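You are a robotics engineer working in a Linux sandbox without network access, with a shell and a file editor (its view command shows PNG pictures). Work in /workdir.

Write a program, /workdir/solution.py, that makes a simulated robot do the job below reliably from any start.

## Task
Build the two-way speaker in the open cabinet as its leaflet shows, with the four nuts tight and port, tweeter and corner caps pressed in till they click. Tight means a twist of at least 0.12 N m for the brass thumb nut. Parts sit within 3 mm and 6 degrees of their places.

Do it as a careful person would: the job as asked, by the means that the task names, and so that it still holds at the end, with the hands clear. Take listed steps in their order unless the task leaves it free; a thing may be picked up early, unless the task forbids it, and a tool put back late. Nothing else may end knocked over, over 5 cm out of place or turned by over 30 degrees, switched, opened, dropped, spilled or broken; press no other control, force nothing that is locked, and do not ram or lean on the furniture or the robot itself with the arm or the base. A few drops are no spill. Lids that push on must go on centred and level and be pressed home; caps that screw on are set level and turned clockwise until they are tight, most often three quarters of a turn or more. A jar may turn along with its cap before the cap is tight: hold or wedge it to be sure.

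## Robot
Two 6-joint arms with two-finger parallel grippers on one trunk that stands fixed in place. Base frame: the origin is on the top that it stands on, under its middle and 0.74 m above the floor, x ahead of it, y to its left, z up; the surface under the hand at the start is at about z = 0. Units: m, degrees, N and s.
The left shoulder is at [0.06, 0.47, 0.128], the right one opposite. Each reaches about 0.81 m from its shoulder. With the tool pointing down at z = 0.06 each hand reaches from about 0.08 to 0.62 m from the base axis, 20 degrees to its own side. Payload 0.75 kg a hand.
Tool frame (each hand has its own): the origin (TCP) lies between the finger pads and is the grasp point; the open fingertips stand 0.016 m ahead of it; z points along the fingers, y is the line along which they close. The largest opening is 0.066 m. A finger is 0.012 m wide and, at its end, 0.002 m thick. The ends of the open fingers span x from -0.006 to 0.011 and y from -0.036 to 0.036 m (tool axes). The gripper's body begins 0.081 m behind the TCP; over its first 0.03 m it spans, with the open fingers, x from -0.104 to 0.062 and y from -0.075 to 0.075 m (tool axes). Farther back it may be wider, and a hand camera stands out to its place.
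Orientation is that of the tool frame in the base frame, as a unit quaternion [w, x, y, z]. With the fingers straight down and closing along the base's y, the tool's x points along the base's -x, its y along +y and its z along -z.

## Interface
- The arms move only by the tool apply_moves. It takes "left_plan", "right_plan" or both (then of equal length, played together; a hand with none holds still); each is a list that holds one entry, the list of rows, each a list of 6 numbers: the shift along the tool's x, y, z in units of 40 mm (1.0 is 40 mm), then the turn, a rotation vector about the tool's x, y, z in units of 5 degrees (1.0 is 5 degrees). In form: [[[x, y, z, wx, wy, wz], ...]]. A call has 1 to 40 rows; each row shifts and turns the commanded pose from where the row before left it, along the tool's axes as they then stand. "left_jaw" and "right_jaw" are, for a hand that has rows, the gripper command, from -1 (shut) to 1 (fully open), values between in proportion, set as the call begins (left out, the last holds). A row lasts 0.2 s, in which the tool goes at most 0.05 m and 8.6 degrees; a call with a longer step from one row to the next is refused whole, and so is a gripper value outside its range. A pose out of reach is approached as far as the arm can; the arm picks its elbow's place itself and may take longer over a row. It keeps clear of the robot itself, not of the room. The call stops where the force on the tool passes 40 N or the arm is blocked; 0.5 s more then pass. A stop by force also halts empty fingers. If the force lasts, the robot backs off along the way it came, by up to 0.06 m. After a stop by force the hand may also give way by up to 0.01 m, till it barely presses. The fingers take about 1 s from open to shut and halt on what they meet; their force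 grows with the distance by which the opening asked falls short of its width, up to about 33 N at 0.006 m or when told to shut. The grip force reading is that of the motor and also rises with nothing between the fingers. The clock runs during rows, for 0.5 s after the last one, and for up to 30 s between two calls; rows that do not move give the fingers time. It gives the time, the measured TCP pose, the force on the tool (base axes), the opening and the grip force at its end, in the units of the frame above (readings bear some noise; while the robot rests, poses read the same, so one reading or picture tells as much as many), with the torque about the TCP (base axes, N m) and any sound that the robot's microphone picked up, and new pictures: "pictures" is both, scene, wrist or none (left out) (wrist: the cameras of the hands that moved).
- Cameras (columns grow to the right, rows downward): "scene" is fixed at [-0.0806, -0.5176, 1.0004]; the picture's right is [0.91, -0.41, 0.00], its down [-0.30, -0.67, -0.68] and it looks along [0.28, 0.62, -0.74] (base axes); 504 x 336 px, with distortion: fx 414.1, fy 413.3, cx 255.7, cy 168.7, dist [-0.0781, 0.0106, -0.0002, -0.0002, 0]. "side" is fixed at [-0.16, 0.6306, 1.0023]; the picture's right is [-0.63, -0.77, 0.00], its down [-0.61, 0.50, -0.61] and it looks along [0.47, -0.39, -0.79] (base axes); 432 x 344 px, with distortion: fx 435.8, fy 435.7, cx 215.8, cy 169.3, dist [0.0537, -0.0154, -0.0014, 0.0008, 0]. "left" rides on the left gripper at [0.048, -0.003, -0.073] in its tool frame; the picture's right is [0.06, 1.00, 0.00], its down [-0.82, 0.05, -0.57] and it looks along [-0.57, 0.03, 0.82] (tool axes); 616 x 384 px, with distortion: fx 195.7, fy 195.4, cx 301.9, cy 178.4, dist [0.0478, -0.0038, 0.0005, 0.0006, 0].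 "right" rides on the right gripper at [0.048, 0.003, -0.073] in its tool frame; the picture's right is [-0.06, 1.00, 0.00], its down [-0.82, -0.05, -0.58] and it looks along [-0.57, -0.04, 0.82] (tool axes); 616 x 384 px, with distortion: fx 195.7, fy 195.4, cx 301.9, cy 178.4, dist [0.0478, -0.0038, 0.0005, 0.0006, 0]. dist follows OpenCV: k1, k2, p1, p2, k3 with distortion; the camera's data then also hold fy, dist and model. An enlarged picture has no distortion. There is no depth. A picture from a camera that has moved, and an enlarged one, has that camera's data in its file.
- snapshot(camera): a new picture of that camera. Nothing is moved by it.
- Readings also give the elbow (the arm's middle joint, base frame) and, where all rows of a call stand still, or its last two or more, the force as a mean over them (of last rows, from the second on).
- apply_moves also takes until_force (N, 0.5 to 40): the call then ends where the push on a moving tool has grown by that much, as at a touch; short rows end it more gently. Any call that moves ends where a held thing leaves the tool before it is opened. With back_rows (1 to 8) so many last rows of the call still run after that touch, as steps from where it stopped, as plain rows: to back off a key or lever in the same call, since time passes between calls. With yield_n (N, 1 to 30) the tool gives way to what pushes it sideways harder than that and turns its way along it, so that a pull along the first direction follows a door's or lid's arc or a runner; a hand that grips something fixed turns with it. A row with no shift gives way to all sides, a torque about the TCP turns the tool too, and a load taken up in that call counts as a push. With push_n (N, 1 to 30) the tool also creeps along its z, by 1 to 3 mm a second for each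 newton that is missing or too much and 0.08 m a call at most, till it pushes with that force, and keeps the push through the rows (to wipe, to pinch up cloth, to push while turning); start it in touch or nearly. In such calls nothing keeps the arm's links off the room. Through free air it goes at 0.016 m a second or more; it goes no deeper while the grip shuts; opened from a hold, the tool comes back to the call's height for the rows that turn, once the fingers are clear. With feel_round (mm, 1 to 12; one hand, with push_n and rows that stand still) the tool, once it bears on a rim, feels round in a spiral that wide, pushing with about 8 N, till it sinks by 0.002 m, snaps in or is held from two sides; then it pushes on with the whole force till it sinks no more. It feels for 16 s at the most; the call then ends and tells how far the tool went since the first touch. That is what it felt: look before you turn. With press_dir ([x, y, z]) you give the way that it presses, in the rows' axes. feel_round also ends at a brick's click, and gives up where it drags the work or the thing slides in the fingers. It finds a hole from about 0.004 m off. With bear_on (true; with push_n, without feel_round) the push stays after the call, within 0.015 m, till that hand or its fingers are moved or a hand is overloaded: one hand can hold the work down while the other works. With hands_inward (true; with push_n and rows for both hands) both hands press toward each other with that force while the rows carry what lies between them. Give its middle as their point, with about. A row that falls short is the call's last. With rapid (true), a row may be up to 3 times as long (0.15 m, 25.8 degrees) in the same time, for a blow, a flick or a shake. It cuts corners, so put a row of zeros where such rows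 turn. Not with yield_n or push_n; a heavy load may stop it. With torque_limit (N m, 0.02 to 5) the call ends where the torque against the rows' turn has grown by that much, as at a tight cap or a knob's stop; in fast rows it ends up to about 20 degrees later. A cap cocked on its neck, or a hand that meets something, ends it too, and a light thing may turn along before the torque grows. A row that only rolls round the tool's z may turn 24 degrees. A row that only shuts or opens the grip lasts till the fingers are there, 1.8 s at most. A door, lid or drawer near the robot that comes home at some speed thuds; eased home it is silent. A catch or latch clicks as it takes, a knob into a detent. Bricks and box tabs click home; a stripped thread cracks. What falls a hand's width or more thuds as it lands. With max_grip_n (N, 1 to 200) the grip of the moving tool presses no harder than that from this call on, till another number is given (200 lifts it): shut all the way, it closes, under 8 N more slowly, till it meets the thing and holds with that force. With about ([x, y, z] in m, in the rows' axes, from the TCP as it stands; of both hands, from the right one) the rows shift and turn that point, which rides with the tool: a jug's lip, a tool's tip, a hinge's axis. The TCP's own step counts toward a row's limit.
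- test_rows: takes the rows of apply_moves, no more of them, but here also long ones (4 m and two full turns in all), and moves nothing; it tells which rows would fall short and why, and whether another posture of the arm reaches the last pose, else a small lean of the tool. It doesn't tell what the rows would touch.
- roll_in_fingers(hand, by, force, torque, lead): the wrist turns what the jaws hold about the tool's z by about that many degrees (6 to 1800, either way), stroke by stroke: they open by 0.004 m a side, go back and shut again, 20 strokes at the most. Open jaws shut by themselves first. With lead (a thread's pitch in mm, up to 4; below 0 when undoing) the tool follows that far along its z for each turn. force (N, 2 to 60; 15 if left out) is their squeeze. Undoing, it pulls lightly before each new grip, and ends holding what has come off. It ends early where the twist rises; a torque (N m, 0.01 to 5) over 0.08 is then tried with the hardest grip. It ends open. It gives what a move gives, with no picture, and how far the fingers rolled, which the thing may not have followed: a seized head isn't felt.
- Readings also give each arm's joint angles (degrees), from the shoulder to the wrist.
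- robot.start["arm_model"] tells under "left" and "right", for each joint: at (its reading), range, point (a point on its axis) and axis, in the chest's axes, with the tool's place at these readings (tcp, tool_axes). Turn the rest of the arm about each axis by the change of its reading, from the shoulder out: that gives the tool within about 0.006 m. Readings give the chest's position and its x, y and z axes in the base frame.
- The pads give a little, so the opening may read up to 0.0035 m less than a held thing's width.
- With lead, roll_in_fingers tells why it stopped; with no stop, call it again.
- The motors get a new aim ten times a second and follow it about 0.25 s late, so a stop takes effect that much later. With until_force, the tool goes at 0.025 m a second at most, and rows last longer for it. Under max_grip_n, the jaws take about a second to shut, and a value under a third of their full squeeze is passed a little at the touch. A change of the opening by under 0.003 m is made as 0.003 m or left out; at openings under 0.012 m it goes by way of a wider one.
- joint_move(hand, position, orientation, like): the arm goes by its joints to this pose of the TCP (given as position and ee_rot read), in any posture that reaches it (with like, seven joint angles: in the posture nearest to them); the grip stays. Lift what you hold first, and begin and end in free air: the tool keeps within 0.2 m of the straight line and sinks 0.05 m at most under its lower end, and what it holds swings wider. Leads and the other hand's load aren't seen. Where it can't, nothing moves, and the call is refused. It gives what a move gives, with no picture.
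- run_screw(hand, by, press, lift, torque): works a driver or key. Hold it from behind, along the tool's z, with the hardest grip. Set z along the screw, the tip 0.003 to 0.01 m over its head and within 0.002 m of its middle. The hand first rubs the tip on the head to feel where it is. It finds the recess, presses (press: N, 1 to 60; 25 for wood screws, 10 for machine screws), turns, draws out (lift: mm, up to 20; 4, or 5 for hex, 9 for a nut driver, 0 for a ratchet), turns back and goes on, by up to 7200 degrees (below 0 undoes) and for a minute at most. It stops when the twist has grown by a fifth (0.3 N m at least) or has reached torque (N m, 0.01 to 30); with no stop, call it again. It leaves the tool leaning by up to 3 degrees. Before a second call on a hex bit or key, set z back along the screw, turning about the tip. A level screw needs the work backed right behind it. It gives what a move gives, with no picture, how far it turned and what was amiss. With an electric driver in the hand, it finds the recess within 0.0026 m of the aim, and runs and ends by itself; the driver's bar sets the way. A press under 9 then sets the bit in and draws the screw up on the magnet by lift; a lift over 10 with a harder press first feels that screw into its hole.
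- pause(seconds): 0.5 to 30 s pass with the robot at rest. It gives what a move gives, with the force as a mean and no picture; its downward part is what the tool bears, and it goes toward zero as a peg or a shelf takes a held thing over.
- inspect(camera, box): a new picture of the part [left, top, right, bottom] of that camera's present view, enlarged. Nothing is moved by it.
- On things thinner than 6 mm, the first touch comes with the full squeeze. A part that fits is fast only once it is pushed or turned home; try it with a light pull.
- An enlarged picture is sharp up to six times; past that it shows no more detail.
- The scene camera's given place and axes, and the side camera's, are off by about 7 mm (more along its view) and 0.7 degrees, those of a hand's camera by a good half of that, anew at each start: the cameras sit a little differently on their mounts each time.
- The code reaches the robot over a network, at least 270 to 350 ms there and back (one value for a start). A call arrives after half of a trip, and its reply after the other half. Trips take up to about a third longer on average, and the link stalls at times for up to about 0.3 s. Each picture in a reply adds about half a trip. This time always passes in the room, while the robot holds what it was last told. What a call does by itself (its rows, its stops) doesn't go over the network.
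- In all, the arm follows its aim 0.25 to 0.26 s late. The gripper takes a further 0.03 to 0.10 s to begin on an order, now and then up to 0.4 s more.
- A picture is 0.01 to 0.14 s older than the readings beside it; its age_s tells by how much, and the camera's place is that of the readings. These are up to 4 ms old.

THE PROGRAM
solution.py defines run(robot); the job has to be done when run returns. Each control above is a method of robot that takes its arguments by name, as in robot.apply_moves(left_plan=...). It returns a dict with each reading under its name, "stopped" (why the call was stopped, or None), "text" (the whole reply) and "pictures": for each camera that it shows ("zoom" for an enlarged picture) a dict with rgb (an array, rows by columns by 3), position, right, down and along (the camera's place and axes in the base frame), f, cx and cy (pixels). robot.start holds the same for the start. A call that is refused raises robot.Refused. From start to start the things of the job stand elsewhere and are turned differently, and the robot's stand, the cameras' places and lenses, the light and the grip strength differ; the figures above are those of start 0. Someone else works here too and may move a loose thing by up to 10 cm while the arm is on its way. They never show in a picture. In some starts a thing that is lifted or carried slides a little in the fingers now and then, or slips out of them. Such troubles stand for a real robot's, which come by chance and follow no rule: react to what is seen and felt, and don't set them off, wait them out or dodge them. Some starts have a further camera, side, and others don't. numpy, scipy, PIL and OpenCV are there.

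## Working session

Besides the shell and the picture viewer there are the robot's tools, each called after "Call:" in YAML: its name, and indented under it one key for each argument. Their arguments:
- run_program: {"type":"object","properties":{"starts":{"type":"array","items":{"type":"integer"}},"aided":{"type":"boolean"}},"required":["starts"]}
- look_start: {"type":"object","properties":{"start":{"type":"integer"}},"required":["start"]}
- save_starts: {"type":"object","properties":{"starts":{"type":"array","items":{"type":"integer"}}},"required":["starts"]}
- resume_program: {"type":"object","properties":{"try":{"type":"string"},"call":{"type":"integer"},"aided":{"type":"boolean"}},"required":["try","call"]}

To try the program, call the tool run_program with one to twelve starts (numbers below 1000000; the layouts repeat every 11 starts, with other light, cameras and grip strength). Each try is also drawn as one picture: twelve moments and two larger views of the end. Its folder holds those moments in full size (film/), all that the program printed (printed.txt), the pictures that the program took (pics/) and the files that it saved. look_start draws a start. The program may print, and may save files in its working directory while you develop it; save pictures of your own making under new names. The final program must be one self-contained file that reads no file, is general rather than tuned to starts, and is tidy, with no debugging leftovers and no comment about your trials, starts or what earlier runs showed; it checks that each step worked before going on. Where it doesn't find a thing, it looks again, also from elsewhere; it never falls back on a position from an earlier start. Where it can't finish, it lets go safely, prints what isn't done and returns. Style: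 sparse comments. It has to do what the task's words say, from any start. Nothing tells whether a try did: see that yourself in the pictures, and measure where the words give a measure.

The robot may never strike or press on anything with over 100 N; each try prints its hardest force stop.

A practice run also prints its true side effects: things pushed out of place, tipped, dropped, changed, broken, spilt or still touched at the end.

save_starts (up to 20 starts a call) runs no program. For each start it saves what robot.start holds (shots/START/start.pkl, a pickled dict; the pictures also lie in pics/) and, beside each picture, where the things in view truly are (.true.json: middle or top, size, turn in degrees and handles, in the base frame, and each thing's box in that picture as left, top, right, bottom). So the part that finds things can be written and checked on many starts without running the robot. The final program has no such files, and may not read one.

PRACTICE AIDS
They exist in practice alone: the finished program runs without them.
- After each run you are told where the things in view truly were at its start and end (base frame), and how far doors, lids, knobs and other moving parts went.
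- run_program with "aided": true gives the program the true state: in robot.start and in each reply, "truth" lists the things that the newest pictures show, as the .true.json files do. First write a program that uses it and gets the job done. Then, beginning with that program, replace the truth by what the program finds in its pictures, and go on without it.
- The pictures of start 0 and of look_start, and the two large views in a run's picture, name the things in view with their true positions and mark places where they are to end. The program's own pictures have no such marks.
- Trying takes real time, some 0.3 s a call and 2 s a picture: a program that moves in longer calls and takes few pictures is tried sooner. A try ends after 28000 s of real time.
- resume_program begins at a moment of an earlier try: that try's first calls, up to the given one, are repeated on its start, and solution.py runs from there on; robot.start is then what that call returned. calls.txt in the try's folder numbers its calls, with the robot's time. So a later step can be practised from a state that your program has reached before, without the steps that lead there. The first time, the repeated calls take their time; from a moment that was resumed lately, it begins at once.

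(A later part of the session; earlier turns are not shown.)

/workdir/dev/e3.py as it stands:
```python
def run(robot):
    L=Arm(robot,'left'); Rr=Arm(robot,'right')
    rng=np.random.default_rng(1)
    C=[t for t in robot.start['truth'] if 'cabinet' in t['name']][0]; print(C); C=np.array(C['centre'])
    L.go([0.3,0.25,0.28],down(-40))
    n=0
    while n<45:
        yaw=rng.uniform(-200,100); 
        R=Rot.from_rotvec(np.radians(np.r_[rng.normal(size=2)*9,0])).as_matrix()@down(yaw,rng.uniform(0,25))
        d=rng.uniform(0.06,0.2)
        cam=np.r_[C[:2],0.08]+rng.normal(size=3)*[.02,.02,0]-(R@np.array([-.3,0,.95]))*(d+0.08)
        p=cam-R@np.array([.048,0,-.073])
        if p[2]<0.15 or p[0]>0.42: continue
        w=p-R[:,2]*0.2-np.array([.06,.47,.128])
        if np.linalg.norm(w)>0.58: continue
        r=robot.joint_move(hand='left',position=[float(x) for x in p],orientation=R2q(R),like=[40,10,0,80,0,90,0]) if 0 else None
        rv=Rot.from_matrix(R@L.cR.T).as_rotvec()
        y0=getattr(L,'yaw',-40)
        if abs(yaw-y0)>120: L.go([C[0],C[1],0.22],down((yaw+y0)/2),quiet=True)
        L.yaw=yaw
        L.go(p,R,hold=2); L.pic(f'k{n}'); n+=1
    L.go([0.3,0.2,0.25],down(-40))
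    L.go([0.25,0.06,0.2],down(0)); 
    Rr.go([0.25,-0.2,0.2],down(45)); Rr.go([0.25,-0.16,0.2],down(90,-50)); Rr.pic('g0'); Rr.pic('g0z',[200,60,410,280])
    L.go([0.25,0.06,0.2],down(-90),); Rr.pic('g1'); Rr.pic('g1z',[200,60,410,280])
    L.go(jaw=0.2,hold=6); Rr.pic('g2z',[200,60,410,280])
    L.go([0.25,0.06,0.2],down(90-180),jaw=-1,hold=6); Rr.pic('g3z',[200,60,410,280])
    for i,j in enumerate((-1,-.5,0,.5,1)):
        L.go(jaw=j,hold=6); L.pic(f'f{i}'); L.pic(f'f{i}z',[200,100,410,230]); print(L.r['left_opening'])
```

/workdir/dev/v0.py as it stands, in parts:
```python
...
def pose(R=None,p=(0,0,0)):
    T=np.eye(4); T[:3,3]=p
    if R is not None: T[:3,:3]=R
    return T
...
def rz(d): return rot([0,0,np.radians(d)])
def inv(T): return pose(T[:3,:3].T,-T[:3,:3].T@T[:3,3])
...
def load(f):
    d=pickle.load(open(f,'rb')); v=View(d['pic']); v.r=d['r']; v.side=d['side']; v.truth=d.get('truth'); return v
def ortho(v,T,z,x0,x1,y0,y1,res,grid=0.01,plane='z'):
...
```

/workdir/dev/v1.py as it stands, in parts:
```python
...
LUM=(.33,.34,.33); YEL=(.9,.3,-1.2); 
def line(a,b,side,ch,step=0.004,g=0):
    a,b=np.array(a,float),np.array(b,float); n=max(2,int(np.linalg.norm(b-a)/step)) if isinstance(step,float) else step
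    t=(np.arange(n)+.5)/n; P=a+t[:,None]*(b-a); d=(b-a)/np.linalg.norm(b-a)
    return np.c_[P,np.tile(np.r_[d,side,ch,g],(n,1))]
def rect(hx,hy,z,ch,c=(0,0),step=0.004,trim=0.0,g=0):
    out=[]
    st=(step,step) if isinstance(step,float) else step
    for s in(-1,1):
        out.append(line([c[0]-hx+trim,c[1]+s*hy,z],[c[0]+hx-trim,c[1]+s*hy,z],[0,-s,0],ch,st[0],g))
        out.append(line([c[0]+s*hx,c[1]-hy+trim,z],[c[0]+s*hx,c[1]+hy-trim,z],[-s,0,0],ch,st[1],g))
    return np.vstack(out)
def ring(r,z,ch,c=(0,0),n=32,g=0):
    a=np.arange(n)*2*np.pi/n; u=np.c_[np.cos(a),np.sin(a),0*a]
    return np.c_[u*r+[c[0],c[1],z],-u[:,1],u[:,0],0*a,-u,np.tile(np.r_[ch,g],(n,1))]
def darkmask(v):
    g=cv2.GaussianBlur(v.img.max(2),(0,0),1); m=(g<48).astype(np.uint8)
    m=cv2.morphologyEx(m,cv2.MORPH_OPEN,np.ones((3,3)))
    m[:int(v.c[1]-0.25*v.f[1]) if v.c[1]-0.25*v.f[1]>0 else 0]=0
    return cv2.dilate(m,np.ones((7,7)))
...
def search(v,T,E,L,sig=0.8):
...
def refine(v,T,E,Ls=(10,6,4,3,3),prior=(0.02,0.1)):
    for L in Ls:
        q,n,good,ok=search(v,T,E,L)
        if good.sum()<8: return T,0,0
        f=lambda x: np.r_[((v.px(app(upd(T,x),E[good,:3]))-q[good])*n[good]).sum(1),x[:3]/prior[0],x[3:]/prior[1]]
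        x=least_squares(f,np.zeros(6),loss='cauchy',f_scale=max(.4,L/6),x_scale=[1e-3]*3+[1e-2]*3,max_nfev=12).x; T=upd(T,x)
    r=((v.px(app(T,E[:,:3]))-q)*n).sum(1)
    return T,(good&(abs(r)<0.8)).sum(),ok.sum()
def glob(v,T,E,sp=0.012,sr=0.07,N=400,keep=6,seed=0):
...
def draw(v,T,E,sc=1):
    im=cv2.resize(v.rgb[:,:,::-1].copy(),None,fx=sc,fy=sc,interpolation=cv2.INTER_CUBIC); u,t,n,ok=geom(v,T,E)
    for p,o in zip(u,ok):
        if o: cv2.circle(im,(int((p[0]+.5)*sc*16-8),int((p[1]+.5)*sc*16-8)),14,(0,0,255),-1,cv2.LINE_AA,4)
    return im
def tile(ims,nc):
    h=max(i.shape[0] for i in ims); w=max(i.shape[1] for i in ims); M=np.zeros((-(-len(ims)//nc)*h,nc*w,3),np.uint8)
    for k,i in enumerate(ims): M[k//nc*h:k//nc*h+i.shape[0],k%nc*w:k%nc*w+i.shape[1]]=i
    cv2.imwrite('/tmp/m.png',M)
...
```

View /tmp/m.png

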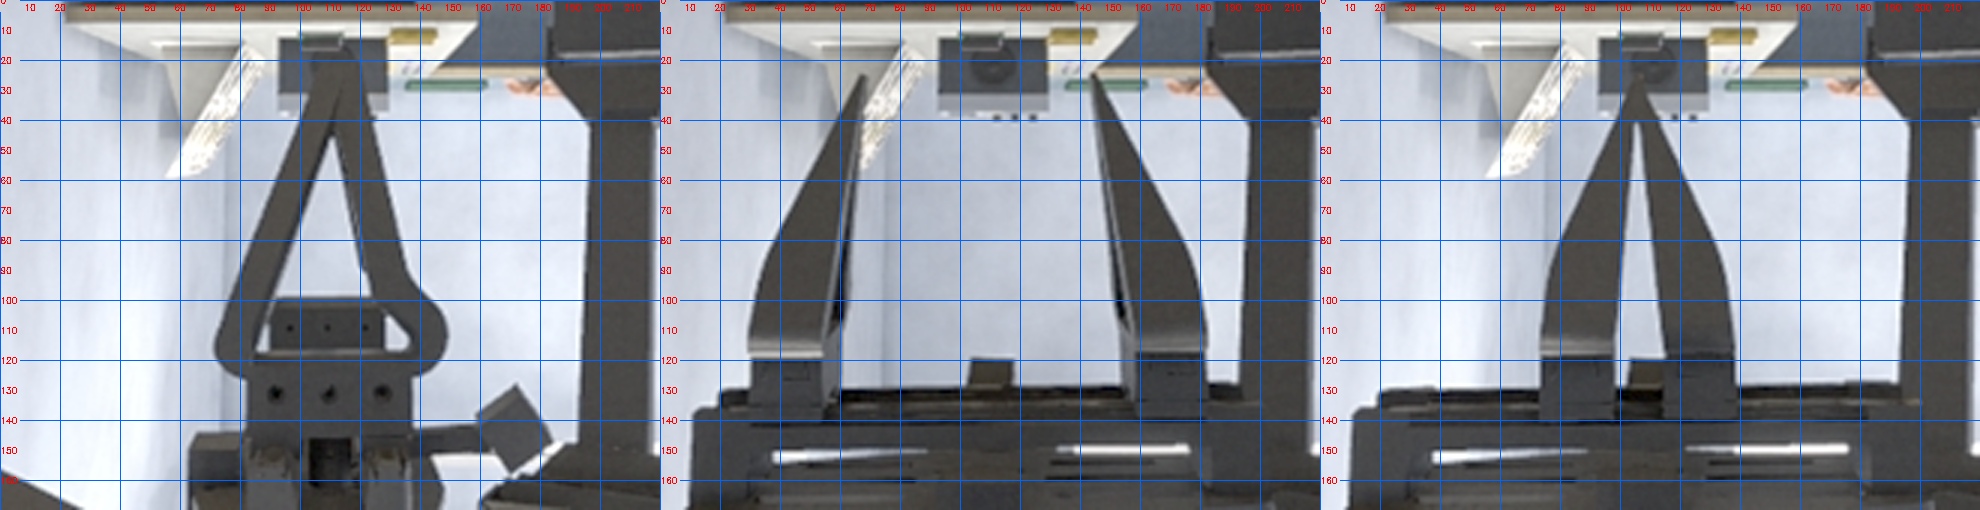

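```bash
cd /workdir
cat > dev/kin.py <<'E'
from v1 import *
def ax(k,a):
    c,s=np.cos(a),np.sin(a); i,j=(k+1)%3,(k+2)%3; R=np.eye(3); R[i,i]=R[j,j]=c; R[i,j]=-s; R[j,i]=s; return R
def frames(q,m):
    # q: six angles rad; m=+1 left, -1 right
    R=ax(2,-m*q[0]); p0=np.array([.06,.47*m,.128]); A=[np.array([0,0,-m*1.]),R[:,1]]; P=[p0,p0]
    R=R@ax(1,q[1]); p=p0+R@[.06,0,.3]; A.append(R[:,1]); P.append(p)
    R=R@ax(1,q[2]); A.append(-m*R[:,2]); p=p+R@[0,0,.3]; P.append(p)
    R=R@ax(2,-m*q[3]); A.append(R[:,1]); P.append(p)
    R=R@ax(1,q[4]); A.append(-m*R[:,2]); P.append(p)
    R=R@ax(2,-m*q[5]); return pose(R,p+R[:,2]*.2),np.array(A),np.array(P)
def fk(q,m): return frames(q,m)[0]
def err(T,G): return np.r_[G[:3,3]-T[:3,3],Rot.from_matrix(G[:3,:3]@T[:3,:3].T).as_rotvec()]
def ik(G,q,m):
    for _ in range(8):
        T,A,P=frames(q,m); J=np.r_[np.cross(A,T[:3,3]-P).T,A.T]; q=q+np.linalg.solve(J,err(T,G))
    return q
def q2R(q): return Rot.from_quat([q[1],q[2],q[3],q[0]]).as_matrix()
L_=np.array(LUM); Y_=np.array(YEL)
def cabinet():
    E=[rect(.0699,.1098,.08,YEL,trim=.012,step=(16,24)),rect(.061,.101,.08,-L_,trim=.012,step=(16,24))]
    for s in(-1,1):
        E.append(ring(.0062,.012,-Y_,(s*.039,-.048),12,1))
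        E.append(rect(.0211,.0331,.0146,-L_,(s*.026,.06),(4,6),.003,1)); E.append(rect(.0242,.0362,.0146,L_,(s*.026,.06),(4,6),.005,1))
    return np.vstack(E)
def cvis(E,c):
    t=(.08-E[:,2])/(c[2]-E[:,2]); X=E[:,:3]+t[:,None]*(c-E[:,:3])
    return (E[:,12]!=1)|((abs(X[:,0])<.06)&(abs(X[:,1])<.1))
E
cat > /tmp/t.py <<'E'
import sys; sys.path.insert(0,'/workdir/dev')
from kin import *
out={}
for s,c,yaw in((7,(.335,.198),-89),(4,(.36,.19),-90),(10,(.378,.242),-93),(8,(.318,.188),92)):
    Tc=pose(rz(yaw),[*c,0]); out[s]=[]; corr=np.eye(3); Ms=[]
    for i in range(45):
        v=load(f'/workdir/runs/006_start{s}/k{i}.pkl'); v.mask=darkmask(v)
        q=np.radians(v.r['left_joint angles'])[[0,1,3,4,5,6]]
        Tt=pose(q2R(v.r['left_ee_rot']),v.r['left_position'])
        Ms.append(np.r_[err(fk(q,1),Tt),(inv(Tt)@v.T)[:3,3],Rot.from_matrix((inv(Tt)@v.T)[:3,:3]).as_rotvec()])
        T0=v.T.copy(); T0[:3,:3]=corr@T0[:3,:3]; T=inv(T0)@Tc; E=cabinet(); 
        T,a,b=glob(v,T,E[E[:,12]==0],sp=0.012 if i<3 else .007,sr=0.06 if i<3 else .03,N=200,keep=3)
        T,a,b=refine(v,T,E[cvis(E,inv(T)[:3,3])],Ls=(3,2,2))
        if a>.8*b: corr=(Tc@inv(T))[:3,:3]@v.T[:3,:3].T
        out[s].append(dict(q=q,Tread=v.T,T=T,a=a,b=b,Tc=Tc,F=v.r['left_ft_force']))
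    print(s,np.mean(Ms,0).round(5),np.std(Ms,0),[round(o['a']/max(o['b'],1),2) for o in out[s]])
pickle.dump(out,open('/tmp/kin.pkl','wb'))
E
time python3 /tmp/t.py | sed 's/np.float64//g'
```

```text
7 [-0.0003  0.0003  0.0004 -0.0005 -0.0003  0.0009  0.0465 -0.0034 -0.0714 -0.4901 -0.4617  1.46  ] [0.0002 0.0002 0.0003 0.0011 0.0011 0.0009 0.0002 0.0002 0.0002 0.0012 0.001  0.0009] [(0.94), (0.91), (0.95), (0.94), (0.95), (0.92), (0.86), (0.86), (0.91), (0.91), (0.91), (0.95), (0.87), (0.96), (0.94), (0.89), (0.89), (0.93), (0.89), (0.95), (0.89), (0.93), (0.94), (0.95), (0.98), (0.92), (0.89), (0.95), (0.88), (0.91), (0.92), (0.88), (0.95), (0.9), (0.92), (0.93), (0.87), (0.93), (0.93), (0.9), (0.91), (0.87), (0.36), (0.95), (0.85)]
4 [-0.0003  0.0003  0.0003 -0.0001 -0.0001  0.0008  0.0472 -0.0034 -0.0724 -0.4903 -0.4613  1.4572] [0.0002 0.0002 0.0003 0.001  0.0011 0.0011 0.0002 0.0002 0.0002 0.0011 0.0014 0.0009] [(0.96), (0.93), (0.93), (0.91), (0.94), (0.9), (0.9), (0.94), (0.96), (0.94), (0.95), (0.95), (0.97), (0.96), (0.88), (0.87), (0.94), (0.93), (0.95), (0.95), (0.91), (0.97), (0.96), (0.97), (0.95), (0.93), (0.95), (0.93), (0.92), (0.94), (0.93), (0.96), (0.92), (0.94), (0.98), (0.91), (0.98), (0.98), (0.95), (0.95), (0.89), (0.92), (0.98), (0.93), (0.97)]
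10 [-0.0003  0.0003  0.0003  0.     -0.0001  0.0009  0.0472 -0.0034 -0.0725 -0.49   -0.462   1.4599] [0.0002 0.0002 0.0003 0.0012 0.0012 0.0011 0.0002 0.0002 0.0002 0.0011 0.0011 0.001 ] [(0.92), (0.94), (0.95), (0.89), (0.93), (0.91), (0.86), (0.87), (0.93), (0.95), (0.91), (0.88), (0.92), (0.92), (0.96), (0.91), (0.87), (0.95), (0.9), (0.94), (0.9), (0.91), (0.96), (0.94), (0.96), (0.94), (0.9), (0.95), (0.91), (0.89), (0.92), (0.92), (0.91), (0.91), (0.95), (0.9), (0.97), (0.94), (0.92), (0.94), (0.84), (0.87), (0.95), (0.91), (0.97)]
8 [-0.0002  0.0003  0.0003 -0.0001  0.      0.001   0.0472 -0.0034 -0.0725 -0.4899 -0.4621  1.46  ] [0.0002 0.0002 0.0003 0.0011 0.001  0.0011 0.0002 0.0001 0.0002 0.0017 0.0013 0.001 ] [(0.99), (0.89), (0.96), (0.95), (0.97), (0.93), (0.91), (0.94), (1.0), (0.95), (0.96), (0.95), (0.94), (0.97), (0.99), (0.96), (0.96), (0.96), (0.92), (0.99), (0.94), (0.95), (0.97), (0.91), (0.96), (0.93), (0.97), (1.0), (0.96), (0.96), (0.98), (0.95), (0.9), (0.96), (0.87), (0.98), (0.93), (0.93), (0.98), (1.0), (0.95), (0.96), (0.88), (0.87), (0.98)]
real	0m51.058s
user	0m50.753s
sys	0m0.364s
```

```bash
cd /workdir; cat > /tmp/t.py <<'E'
import sys; sys.path.insert(0,'/workdir/dev')
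from kin import *
out=pickle.load(open('/tmp/kin.pkl','rb'))
def grav(q,m=1):
    T,A,P=frames(q,m); g=np.array([0,0,-9.81])
    pts=[(P[1]+(P[2]-P[1])*.7,.8,2),(P[2]+(P[3]-P[2])*.35,.32,3),(P[2]+(P[3]-P[2])*.85,.41,4),(P[4]+T[:3,2]*.045,.12,5),(app(T,np.array([-.017,0,-.1])),.6,6)]
    return np.array([sum(np.cross(p-P[j],w*g)@A[j] for p,w,n in pts if j<n) for j in range(6)])
for s,obs in out.items():
    M0=pose(rot([-0.49,-0.4618,1.46]),[0.0472,-0.0034,-0.0725]); 
    if s==7: M0[:3,3]=[.0465,-.0034,-.0714]
    for k,o in enumerate(obs):
        o['qc']=ik(o['Tread']@inv(M0),o['q'],1); o['g']=grav(o['qc']); o['dir']=np.sign(o['q']-obs[k-1]['q'])
    obs=[o for o in obs[1:] if o['a']>.8*o['b']]
    for name,use in(('off',0),('off+sag',1),('off+sag+lash',2),('+scale',3)):
        def f(x,show=0):
            r=[]; C=pose(rz(np.degrees(x[2])),[x[0],x[1],x[33]])@obs[0]['Tc']
            for o in obs:
                q=o['qc']+x[3:9]+(x[15:21]*o['g'] if use>0 else 0)+(x[21:27]*o['dir'] if use>1 else 0)+(x[27:33]*(o['qc']-[.8,0,1.5,0,1.5,0]) if use>2 else 0)
                T=fk(q,1)@pose(rot(x[12:15]),x[9:12])@M0; G=C@inv(o['T'])
                B=inv(M0); e=err(T@B,G@B); r.append(e*np.r_[[1000]*3,[57.3*4]*3])
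            if show: return np.array(r)
            return np.r_[np.ravel(r),x[:2]/.0005,x[2]/.005,x[3:33]/.1,x[33]/.0005]
        sol=least_squares(f,np.zeros(34),x_scale=1e-2); x=sol.x; r=f(x,1)
        print(s,name,'rms mm',r[:,:3].std(0).round(2),'deg',(r[:,3:].std(0)/4).round(2))
        if use in(0,2): print('    off',np.degrees(x[3:9]).round(2),'mount',(x[9:12]*1000).round(1),np.degrees(x[12:15]).round(2),'sag',np.degrees(x[15:21]).round(2),'lash',np.degrees(x[21:27]).round(2))
        if use==3: print('    scale',x[27:33].round(4),'sag',np.degrees(x[15:21]).round(2))
E
time python3 /tmp/t.py
```

```text
7 off rms mm [0.56 0.38 0.3 ] deg [0.15 0.24 0.07]
    off [ 1.45  0.55 -0.52 -6.14  2.    1.11] mount [  4.6   0.2 -10.4] [ 0.09 -0.02 -1.11] sag [0. 0. 0. 0. 0. 0.] lash [0. 0. 0. 0. 0. 0.]
7 off+sag rms mm [0.66 0.43 0.24] deg [0.12 0.19 0.09]
7 off+sag+lash rms mm [0.61 0.46 0.26] deg [0.11 0.19 0.11]
    off [ 1.48  0.69 -1.53 -6.15  2.01  1.1 ] mount [  4.6   0.2 -10.2] [ 0.09 -0.   -1.1 ] sag [-0.   -0.01  0.26  0.74 -0.15  2.24] lash [-0.06  0.    0.02 -0.03  0.01  0.03]
7 +scale rms mm [0.44 0.37 0.32] deg [0.1  0.16 0.15]
    scale [-0.0218 -0.0167  0.0009 -0.0023  0.0084  0.0012] sag [0.   0.08 0.12 0.56 0.26 4.6 ]
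4 off rms mm [0.42 0.26 0.25] deg [0.12 0.11 0.04]
    off [-0.19 -0.18  0.25 -0.41  0.46 -0.53] mount [ 1.   0.1 -3.9] [-0.4  -0.1   0.53] sag [-0.  0.  0.  0.  0.  0.] lash [0. 0. 0. 0. 0. 0.]
4 off+sag rms mm [0.44 0.28 0.27] deg [0.09 0.11 0.05]
4 off+sag+lash rms mm [0.42 0.29 0.27] deg [0.09 0.1  0.06]
    off [-0.19 -0.1   0.05 -0.42  0.48 -0.54] mount [ 1.   0.1 -3.7] [-0.39 -0.09  0.54] sag [ 0.   -0.01  0.05  0.41  0.24  0.38] lash [-0.02  0.   -0.01 -0.01  0.01  0.01]
4 +scale rms mm [0.4  0.25 0.27] deg [0.09 0.1  0.06]
    scale [-0.0048 -0.0357 -0.0014 -0.001   0.0019  0.0003] sag [ 0.    0.33 -0.35  0.33  0.65  0.96]
10 off rms mm [0.51 0.32 0.24] deg [0.13 0.16 0.04]
    off [ 1.31 -0.08  0.25 -2.23 -1.76 -0.03] mount [ 4.9  3.9 -3.3] [ 0.27 -0.08  0.03] sag [0. 0. 0. 0. 0. 0.] lash [0. 0. 0. 0. 0. 0.]
10 off+sag rms mm [0.54 0.35 0.27] deg [0.11 0.13 0.06]
10 off+sag+lash rms mm [0.49 0.34 0.28] deg [0.11 0.13 0.06]
    off [ 1.3  -0.22  0.41 -2.25 -1.76 -0.02] mount [ 4.8  3.9 -3.2] [ 0.28 -0.07  0.02] sag [-0.    0.01 -0.03  0.55  0.09  1.24] lash [-0.03 -0.01 -0.01 -0.02 -0.    0.02]
10 +scale rms mm [0.46 0.31 0.31] deg [0.11 0.13 0.06]
    scale [-0.0062 -0.025  -0.0019 -0.0015  0.0026  0.0006] sag [ 0.    0.23 -0.28  0.42  0.52  1.97]
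8 off rms mm [0.42 0.29 0.25] deg [0.14 0.13 0.03]
    off [ 0.19  0.03 -0.39 -0.64  0.9  -0.82] mount [ 0.2  0.7 -1.1] [ 0.36 -0.01  0.82] sag [0. 0. 0. 0. 0. 0.] lash [0. 0. 0. 0. 0. 0.]
8 off+sag rms mm [0.44 0.28 0.28] deg [0.09 0.12 0.05]
8 off+sag+lash rms mm [0.43 0.28 0.29] deg [0.09 0.12 0.04]
    off [ 0.16 -0.23 -0.19 -0.65  0.96 -0.8 ] mount [ 0.1  0.7 -0.5] [ 0.38 -0.01  0.8 ] sag [ 0.    0.03 -0.04  0.75  0.47  0.43] lash [-0.01 -0.02 -0.02  0.    0.01  0.01]
8 +scale rms mm [0.44 0.29 0.27] deg [0.08 0.11 0.04]
    scale [ 0.0033 -0.0082  0.0003 -0.0071 -0.0009  0.0002] sag [-0.    0.13 -0.09  0.09  0.52  0.81]
real	0m17.388s
user	0m26.551s
sys	0m0.048s
```

```bash
cd /workdir
cat > /tmp/t.py <<'E'
import sys; sys.path.insert(0,'/workdir/dev')
from kin import *
mounts={7:([4.6,0.2,-10.3],[.09,0,-1.1]),4:([1,.1,-3.8],[-.4,-.1,.53]),10:([4.8,3.9,-3.2],[.28,-.07,.02]),8:([.1,.7,-.8],[.37,0,.8])}
par=dict(x0=.006,x1=-.006,z0=.016,y0=0.0,t=.002,ox=.018,oy=.019,bx=-.018,by=.0035)
def model(p,h):
    E=[]
    for s in(-1,1):
        y=h+p['y0']
        E.append(line([p['x0'],s*y,p['z0']],[p['x1'],s*y,p['z0']],[0,s,0],-L_,8))
        E.append(line([p['x0'],s*y,p['z0']],[p['x0'],s*(y+p['t']),p['z0']],[-1,0,0],-L_,3))
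        E.append(line([p['x0'],s*(y+p['t']),p['z0']],[p['ox'],s*(h+p['oy']),-.024],[0,-s,-1],-L_,24))
        E.append(line([p['x1'],s*y,p['z0']],[p['bx'],s*(h+p['by']),-.024],[0,s,0],-L_,16))
    return np.vstack(E)
vs=[];Ts=[];hs=[];ss=[]
for s,(a,b) in mounts.items():
    M0=pose(rot([-0.49,-0.4618,1.46]),[0.0472,-0.0034,-0.0725] if s!=7 else [.0465,-.0034,-.0714])
    M=pose(rot(np.radians(b)),np.array(a)/1000)@M0
    for i in(1,2,3,4):
      for z in('','z'):
        v=load(f'/workdir/runs/006_start{s}/f{i}{z}.pkl'); v.mask=np.zeros((v.h,v.w)); vs.append(v); Ts.append(inv(M)); hs.append(v.r['left_opening']/2); ss.append(s)
names=list(par); S=list(mounts)
for L,free in((12,0),(8,0),(5,0),(3,0),(2,0),(3,1),(2,1)):
    obs=[search(v,T,model(par,h),int(L*v.f[0]/200)) for v,T,h in zip(vs,Ts,hs)]
    def f(x):
        p=dict(zip(names,x)); r=[]
        for v,T,h,s,(q,n,g,_) in zip(vs,Ts,hs,ss,obs):
            d=np.r_[x[9+3*S.index(s):][:3],0,0,0]*free
            r.append(((v.px(app(upd(T,d),model(p,h)[g,:3]))-q[g])*n[g]).sum(1))
        return np.r_[np.concatenate(r),x[9:]*300]
    sol=least_squares(f,np.r_[list(par.values()),np.zeros(12)],loss='cauchy',f_scale=max(.5,L/4),x_scale=1e-3,max_nfev=10); par=dict(zip(names,sol.x))
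    Ts=[upd(T,np.r_[sol.x[9+3*S.index(s):][:3],0,0,0]*free) for T,s in zip(Ts,ss)]
    print(np.median(abs(sol.fun)).round(2),{k:round(float(a)*1000,2) for k,a in par.items()},(sol.x[9:]*1000).round(1))
tile([draw(vs[k],Ts[k],model(par,hs[k])) for k in(0,3,6,7,23,27)],3)
E
time python3 /tmp/t.py
```

```text
0.94 {'x0': 8.49, 'x1': -1.85, 'z0': 15.79, 'y0': -0.04, 't': 1.22, 'ox': 17.31, 'oy': 16.61, 'bx': -16.62, 'by': 4.08} [0. 0. 0. 0. 0. 0. 0. 0. 0. 0. 0. 0.]
0.82 {'x0': 8.38, 'x1': -1.58, 'z0': 16.04, 'y0': -0.13, 't': 1.6, 'ox': 17.71, 'oy': 16.39, 'bx': -16.87, 'by': 4.21} [0. 0. 0. 0. 0. 0. 0. 0. 0. 0. 0. 0.]
0.77 {'x0': 8.39, 'x1': -1.48, 'z0': 16.0, 'y0': -0.15, 't': 1.6, 'ox': 18.36, 'oy': 15.07, 'bx': -17.28, 'by': 4.35} [0. 0. 0. 0. 0. 0. 0. 0. 0. 0. 0. 0.]
0.68 {'x0': 8.43, 'x1': -1.3, 'z0': 15.94, 'y0': -0.17, 't': 1.61, 'ox': 18.64, 'oy': 14.49, 'bx': -17.9, 'by': 4.5} [0. 0. 0. 0. 0. 0. 0. 0. 0. 0. 0. 0.]
0.59 {'x0': 8.51, 'x1': -1.13, 'z0': 15.86, 'y0': -0.19, 't': 1.6, 'ox': 18.73, 'oy': 14.31, 'bx': -18.93, 'by': 4.69} [0. 0. 0. 0. 0. 0. 0. 0. 0. 0. 0. 0.]
0.43 {'x0': 8.32, 'x1': -1.6, 'z0': 18.3, 'y0': -0.12, 't': 1.42, 'ox': 18.52, 'oy': 16.23, 'bx': -17.35, 'by': 4.28} [-0.2  0.3 -1.2 -0.  -0.2 -1.5  0.1  0.2 -2.6  0.  -0.1 -1.6]
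0.39 {'x0': 8.34, 'x1': -1.59, 'z0': 18.31, 'y0': -0.12, 't': 1.37, 'ox': 18.51, 'oy': 16.21, 'bx': -17.29, 'by': 4.28} [ 0.  -0.   0.  -0.  -0.   0.1 -0.   0.  -0.   0.   0.   0. ]
real	0m11.391s
user	0m17.538s
sys	0m0.100s
```

View /tmp/m.png

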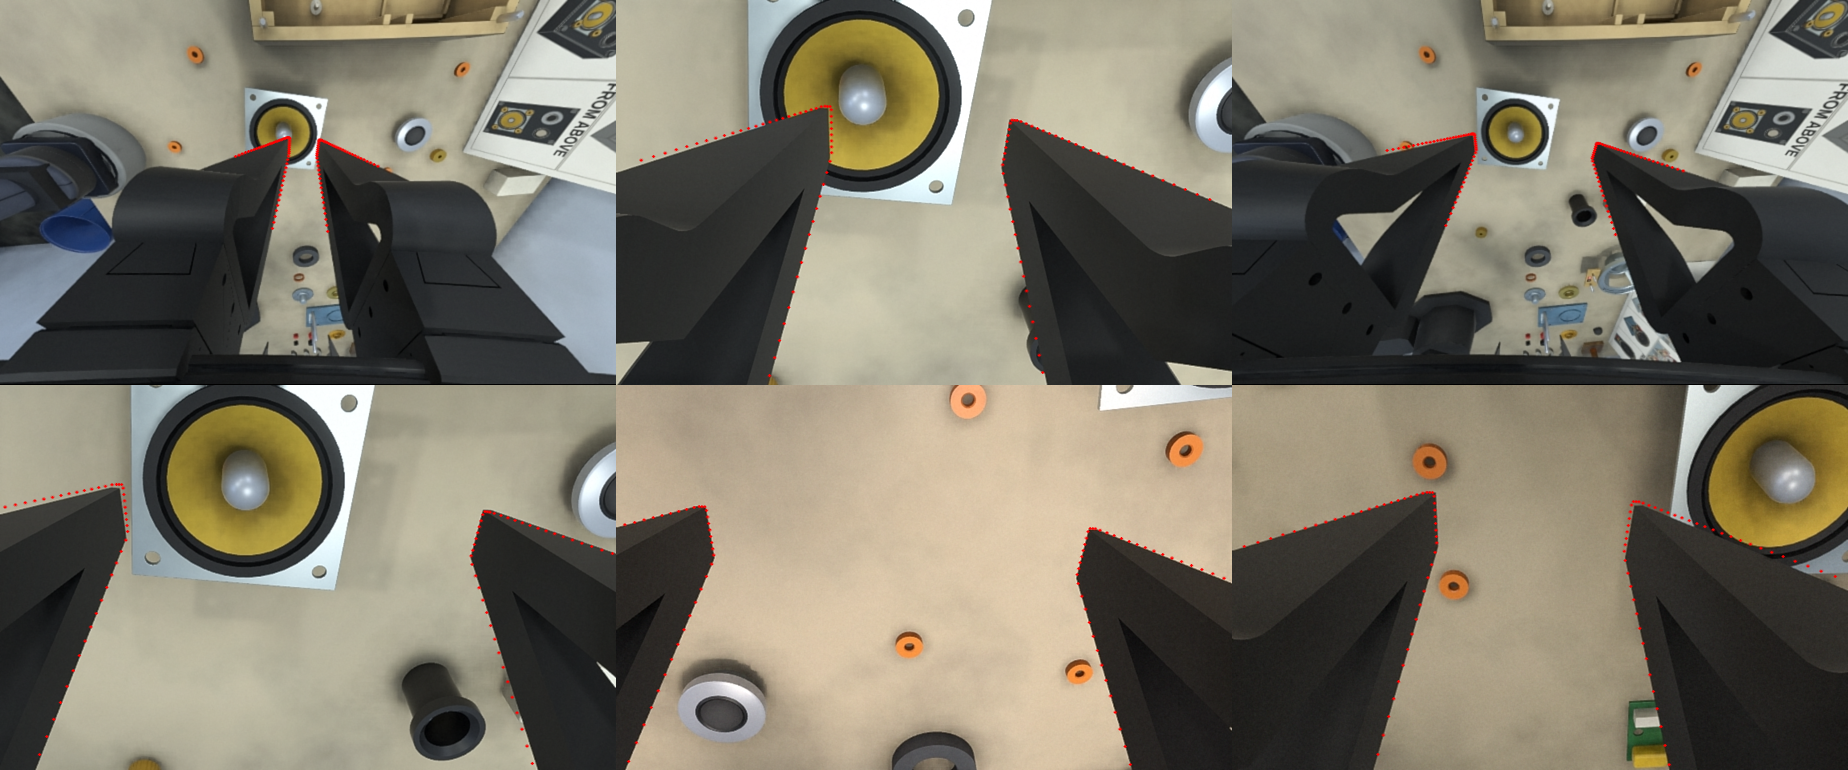

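```bash
cd /workdir; python3 - <<'E'
s=open('/tmp/t.py').read()
s=s.replace("d=np.r_[x[9+3*S.index(s):][:3],0,0,0]*free","d=np.r_[x[9+4*S.index(s):][:3],0,0,x[12+4*S.index(s)]]*free; p['z0']=.016")
s=s.replace("np.zeros(12)]","np.zeros(16)]").replace("Ts=[upd(T,np.r_[sol.x[9+3*S.index(s):][:3],0,0,0]*free)","par['z0']=.016; tot=tot+sol.x[9:]*free; Ts=[upd(T,np.r_[sol.x[9+4*S.index(s):][:3],0,0,sol.x[12+4*S.index(s)]]*free)")
s=s.replace("((12,0),(8,0),(5,0),(3,0),(2,0),(3,1),(2,1))","((12,0),(8,1),(5,1),(3,1),(2,1),(2,1))").replace("names=list(par);","tot=0;names=list(par);").replace("x[9:]*300","x[9:]*np.tile([1000,300,300,10],4)").replace("(sol.x[9:]*1000).round(1)","(tot*np.tile([1000,1000,1000,57.3],4)).round(1)")
s+="\nfor s in S: T=inv(Ts[ss.index(s)]); print(s,T[:3,3]*1000,Rot.from_matrix(T[:3,:3]).as_rotvec())\n"
open('/tmp/t.py','w').write(s)
E
time python3 /tmp/t.py
```

```text
0.95 {'x0': 8.4, 'x1': -1.94, 'z0': 16.0, 'y0': 0.0, 't': 1.2, 'ox': 17.33, 'oy': 16.55, 'bx': -16.51, 'by': 4.04} [0. 0. 0. 0. 0. 0. 0. 0. 0. 0. 0. 0. 0. 0. 0. 0.]
0.2 {'x0': 8.24, 'x1': -1.79, 'z0': 16.0, 'y0': -0.07, 't': 1.61, 'ox': 16.38, 'oy': 18.95, 'bx': -16.2, 'by': 3.96} [-0.1  0.1  0.7 -0.9 -0.   0.1  0.2  1.1  0.1  0.2 -0.2  0.1 -0.   0.1  0.4  1. ]
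0.18 {'x0': 8.22, 'x1': -1.8, 'z0': 16.0, 'y0': -0.06, 't': 1.6, 'ox': 16.25, 'oy': 19.25, 'bx': -16.13, 'by': 3.94} [-0.1  0.1  0.8 -0.9 -0.   0.1  0.3  1.1  0.1  0.2 -0.1  0.1 -0.   0.1  0.4  1.1]
0.17 {'x0': 8.22, 'x1': -1.8, 'z0': 16.0, 'y0': -0.06, 't': 1.6, 'ox': 16.23, 'oy': 19.29, 'bx': -16.09, 'by': 3.94} [-0.1  0.1  0.8 -0.9 -0.   0.1  0.3  1.1  0.1  0.2 -0.1  0.1 -0.   0.1  0.4  1.1]
0.16 {'x0': 8.23, 'x1': -1.8, 'z0': 16.0, 'y0': -0.07, 't': 1.61, 'ox': 16.24, 'oy': 19.29, 'bx': -16.04, 'by': 3.93} [-0.1  0.1  0.7 -0.9 -0.   0.1  0.3  1.1  0.1  0.2 -0.1  0.1 -0.   0.1  0.4  1.1]
0.16 {'x0': 8.23, 'x1': -1.8, 'z0': 16.0, 'y0': -0.07, 't': 1.6, 'ox': 16.24, 'oy': 19.28, 'bx': -16.04, 'by': 3.93} [-0.1  0.1  0.7 -0.9 -0.   0.1  0.3  1.1  0.1  0.2 -0.1  0.1 -0.   0.1  0.4  1.1]
7 [ 51.1467  -3.2121 -82.4457] [-0.4892 -0.462   1.4568]
4 [ 48.3167  -4.3638 -76.4507] [-0.4985 -0.4551  1.4521]
10 [ 51.9681   0.583  -75.5196] [-0.4873 -0.4657  1.4567]
8 [ 47.328   -2.6085 -73.7165] [-0.4858 -0.4649  1.4532]
real	0m6.976s
user	0m9.856s
sys	0m0.092s
```

```bash
cd /workdir
cat > /tmp/t.py <<'E'
import sys,re; sys.path.insert(0,'/workdir/dev')
from kin import *
def grav(q,m=1):
    T,A,P=frames(q,m); g=np.array([0,0,-9.81])
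    pts=[(P[1]+(P[2]-P[1])*.7,.8,2),(P[2]+(P[3]-P[2])*.35,.32,3),(P[2]+(P[3]-P[2])*.85,.41,4),(P[4]+T[:3,2]*.045,.12,5),(app(T,np.array([-.017,0,-.1])),.6,6)]
    return np.array([sum(np.cross(p-P[j],w*g)@A[j] for p,w,n in pts if j<n) for j in range(6)])
for s in(4,10):
    rows=[]; prev=None; txt=open(f'runs/006_start{s}/printed.txt').read().split('\n')
    for k,l in enumerate(txt):
        if not l.startswith('go'): continue
        m=re.match(r'pic (k\d+)',txt[k+1])
        if not m: continue
        a=[np.array(x.replace(',',' ').split(),float) for x in re.findall(r'\[([^]]*)\]',l)]
        r=pickle.load(open(f'runs/006_start{s}/{m.group(1)}.pkl','rb'))['r']
        q=np.radians(a[4][[0,1,3,4,5,6]]); T,A,P=frames(q,1); J=np.r_[np.cross(A,T[:3,3]-P).T,A.T]
        lag=-np.degrees(np.linalg.solve(J,np.r_[a[1]/1000,np.radians(a[2])]))
        tau=J.T@np.r_[r['left_ft_force'],r['left_moment']]
        rows.append(np.r_[lag,grav(q),tau])
    R=np.array(rows)
    for j in range(6):
        lag,g,tau=R[:,j],R[:,6+j],R[:,12+j]
        c=np.linalg.lstsq(np.c_[lag,g,np.ones(len(g))],tau,rcond=None)[0]
        sg=np.sign(tau); X=np.c_[g,np.ones(len(g)),sg]; d=np.linalg.lstsq(X,lag,rcond=None)[0]
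        print(s,j,'tau=',c.round(2),'res',np.std(tau-np.c_[lag,g,np.ones(len(g))]@c).round(2),'lag pct',np.percentile(lag,[0,10,25,50,75,90,100]).round(2),'fit',d.round(2),np.std(lag-X@d).round(2),'g',g.min().round(1),g.max().round(1))
out=pickle.load(open('/tmp/kin.pkl','rb')); ims=[]
for s,obs in out.items():
    best=None
    for k,o in enumerate(obs):
        T=o['T']@inv(o['Tc']); v=load(f'runs/006_start{s}/k{k}.pkl'); u=v.px(app(T,np.array([[.52,-.03,0],[.52,.38,0],[.56,0.1,0]]))); m=darkmask(v)
        sc=sum(0<a<616 and 0<b<384 and m[int(b),int(a)]==0 for a,b in u)+inv(T)[2,3]
        if o['a']>.8*o['b'] and(best is None or sc>best[0]): best=(sc,v,T)
    ims.append(ortho(best[1],best[2],0,.4,.75,-.15,.5,0.001,.05))
tile(ims,4)
E
time python3 /tmp/t.py
```

```text
4 0 tau= [-0.29  0.    0.01] res 0.38 lag pct [-0.51 -0.29 -0.2  -0.09  0.04  0.1   0.3 ] fit [ 0.   -0.08 -0.02] 0.16 g 0.0 0.0
4 1 tau= [ 0.26  0.12 -0.07] res 0.6 lag pct [-2.15 -1.89 -1.73 -1.37  0.04  0.3   0.63] fit [ 0.37 -3.15  0.34] 0.7 g 3.3 7.3
4 2 tau= [-2.98 -6.13 20.87] res 1.46 lag pct [-1.49 -0.72 -0.38  0.04  0.4   0.62  1.01] fit [ 0.08 -0.36 -0.4 ] 0.37 g 3.3 3.6
4 3 tau= [-0.09 -0.75  0.02] res 0.16 lag pct [-0.12  0.05  0.08  0.22  0.42  0.52  0.89] fit [ 0.49  0.25 -0.01] 0.21 g -0.3 0.3
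4 4 tau= [ 1.74 -6.59 -0.43] res 1.14 lag pct [-0.41 -0.21 -0.08  0.15  0.33  0.5   0.95] fit [0.04 0.17 0.14] 0.27 g -0.2 0.3
4 5 tau= [-0.03 -0.47  0.01] res 0.02 lag pct [-0.74 -0.31 -0.    0.13  0.38  0.59  0.81] fit [ 9.38  0.13 -0.12] 0.29 g -0.0 0.0
10 0 tau= [-0.05  0.   -0.  ] res 0.35 lag pct [-0.61 -0.49 -0.35 -0.18 -0.04  0.08  0.12] fit [ 0.   -0.2   0.02] 0.21 g 0.0 0.0
10 1 tau= [ 0.15  0.1  -0.15] res 0.55 lag pct [-1.83 -1.56 -1.32 -1.06  0.21  0.53  0.76] fit [ 0.3  -2.28  0.32] 0.67 g 2.4 6.9
10 2 tau= [-2.8  -3.66 11.98] res 1.26 lag pct [-1.25 -0.81 -0.63 -0.1   0.27  0.47  0.7 ] fit [ 0.2  -0.86 -0.36] 0.35 g 3.2 3.6
10 3 tau= [-0.16 -0.69  0.07] res 0.14 lag pct [-0.17  0.01  0.14  0.28  0.44  0.57  0.79] fit [ 0.4   0.3  -0.03] 0.2 g -0.3 0.3
10 4 tau= [ 0.96 -5.4  -0.36] res 0.95 lag pct [-0.52 -0.32 -0.15  0.14  0.45  0.56  0.85] fit [-0.39  0.17  0.08] 0.32 g -0.2 0.3
10 5 tau= [-0.04  0.38 -0.01] res 0.03 lag pct [-0.75 -0.56 -0.32 -0.06  0.15  0.3   0.67] fit [ 7.4  -0.1  -0.11] 0.31 g -0.0 0.0
real	0m2.726s
user	0m2.524s
sys	0m0.204s
```

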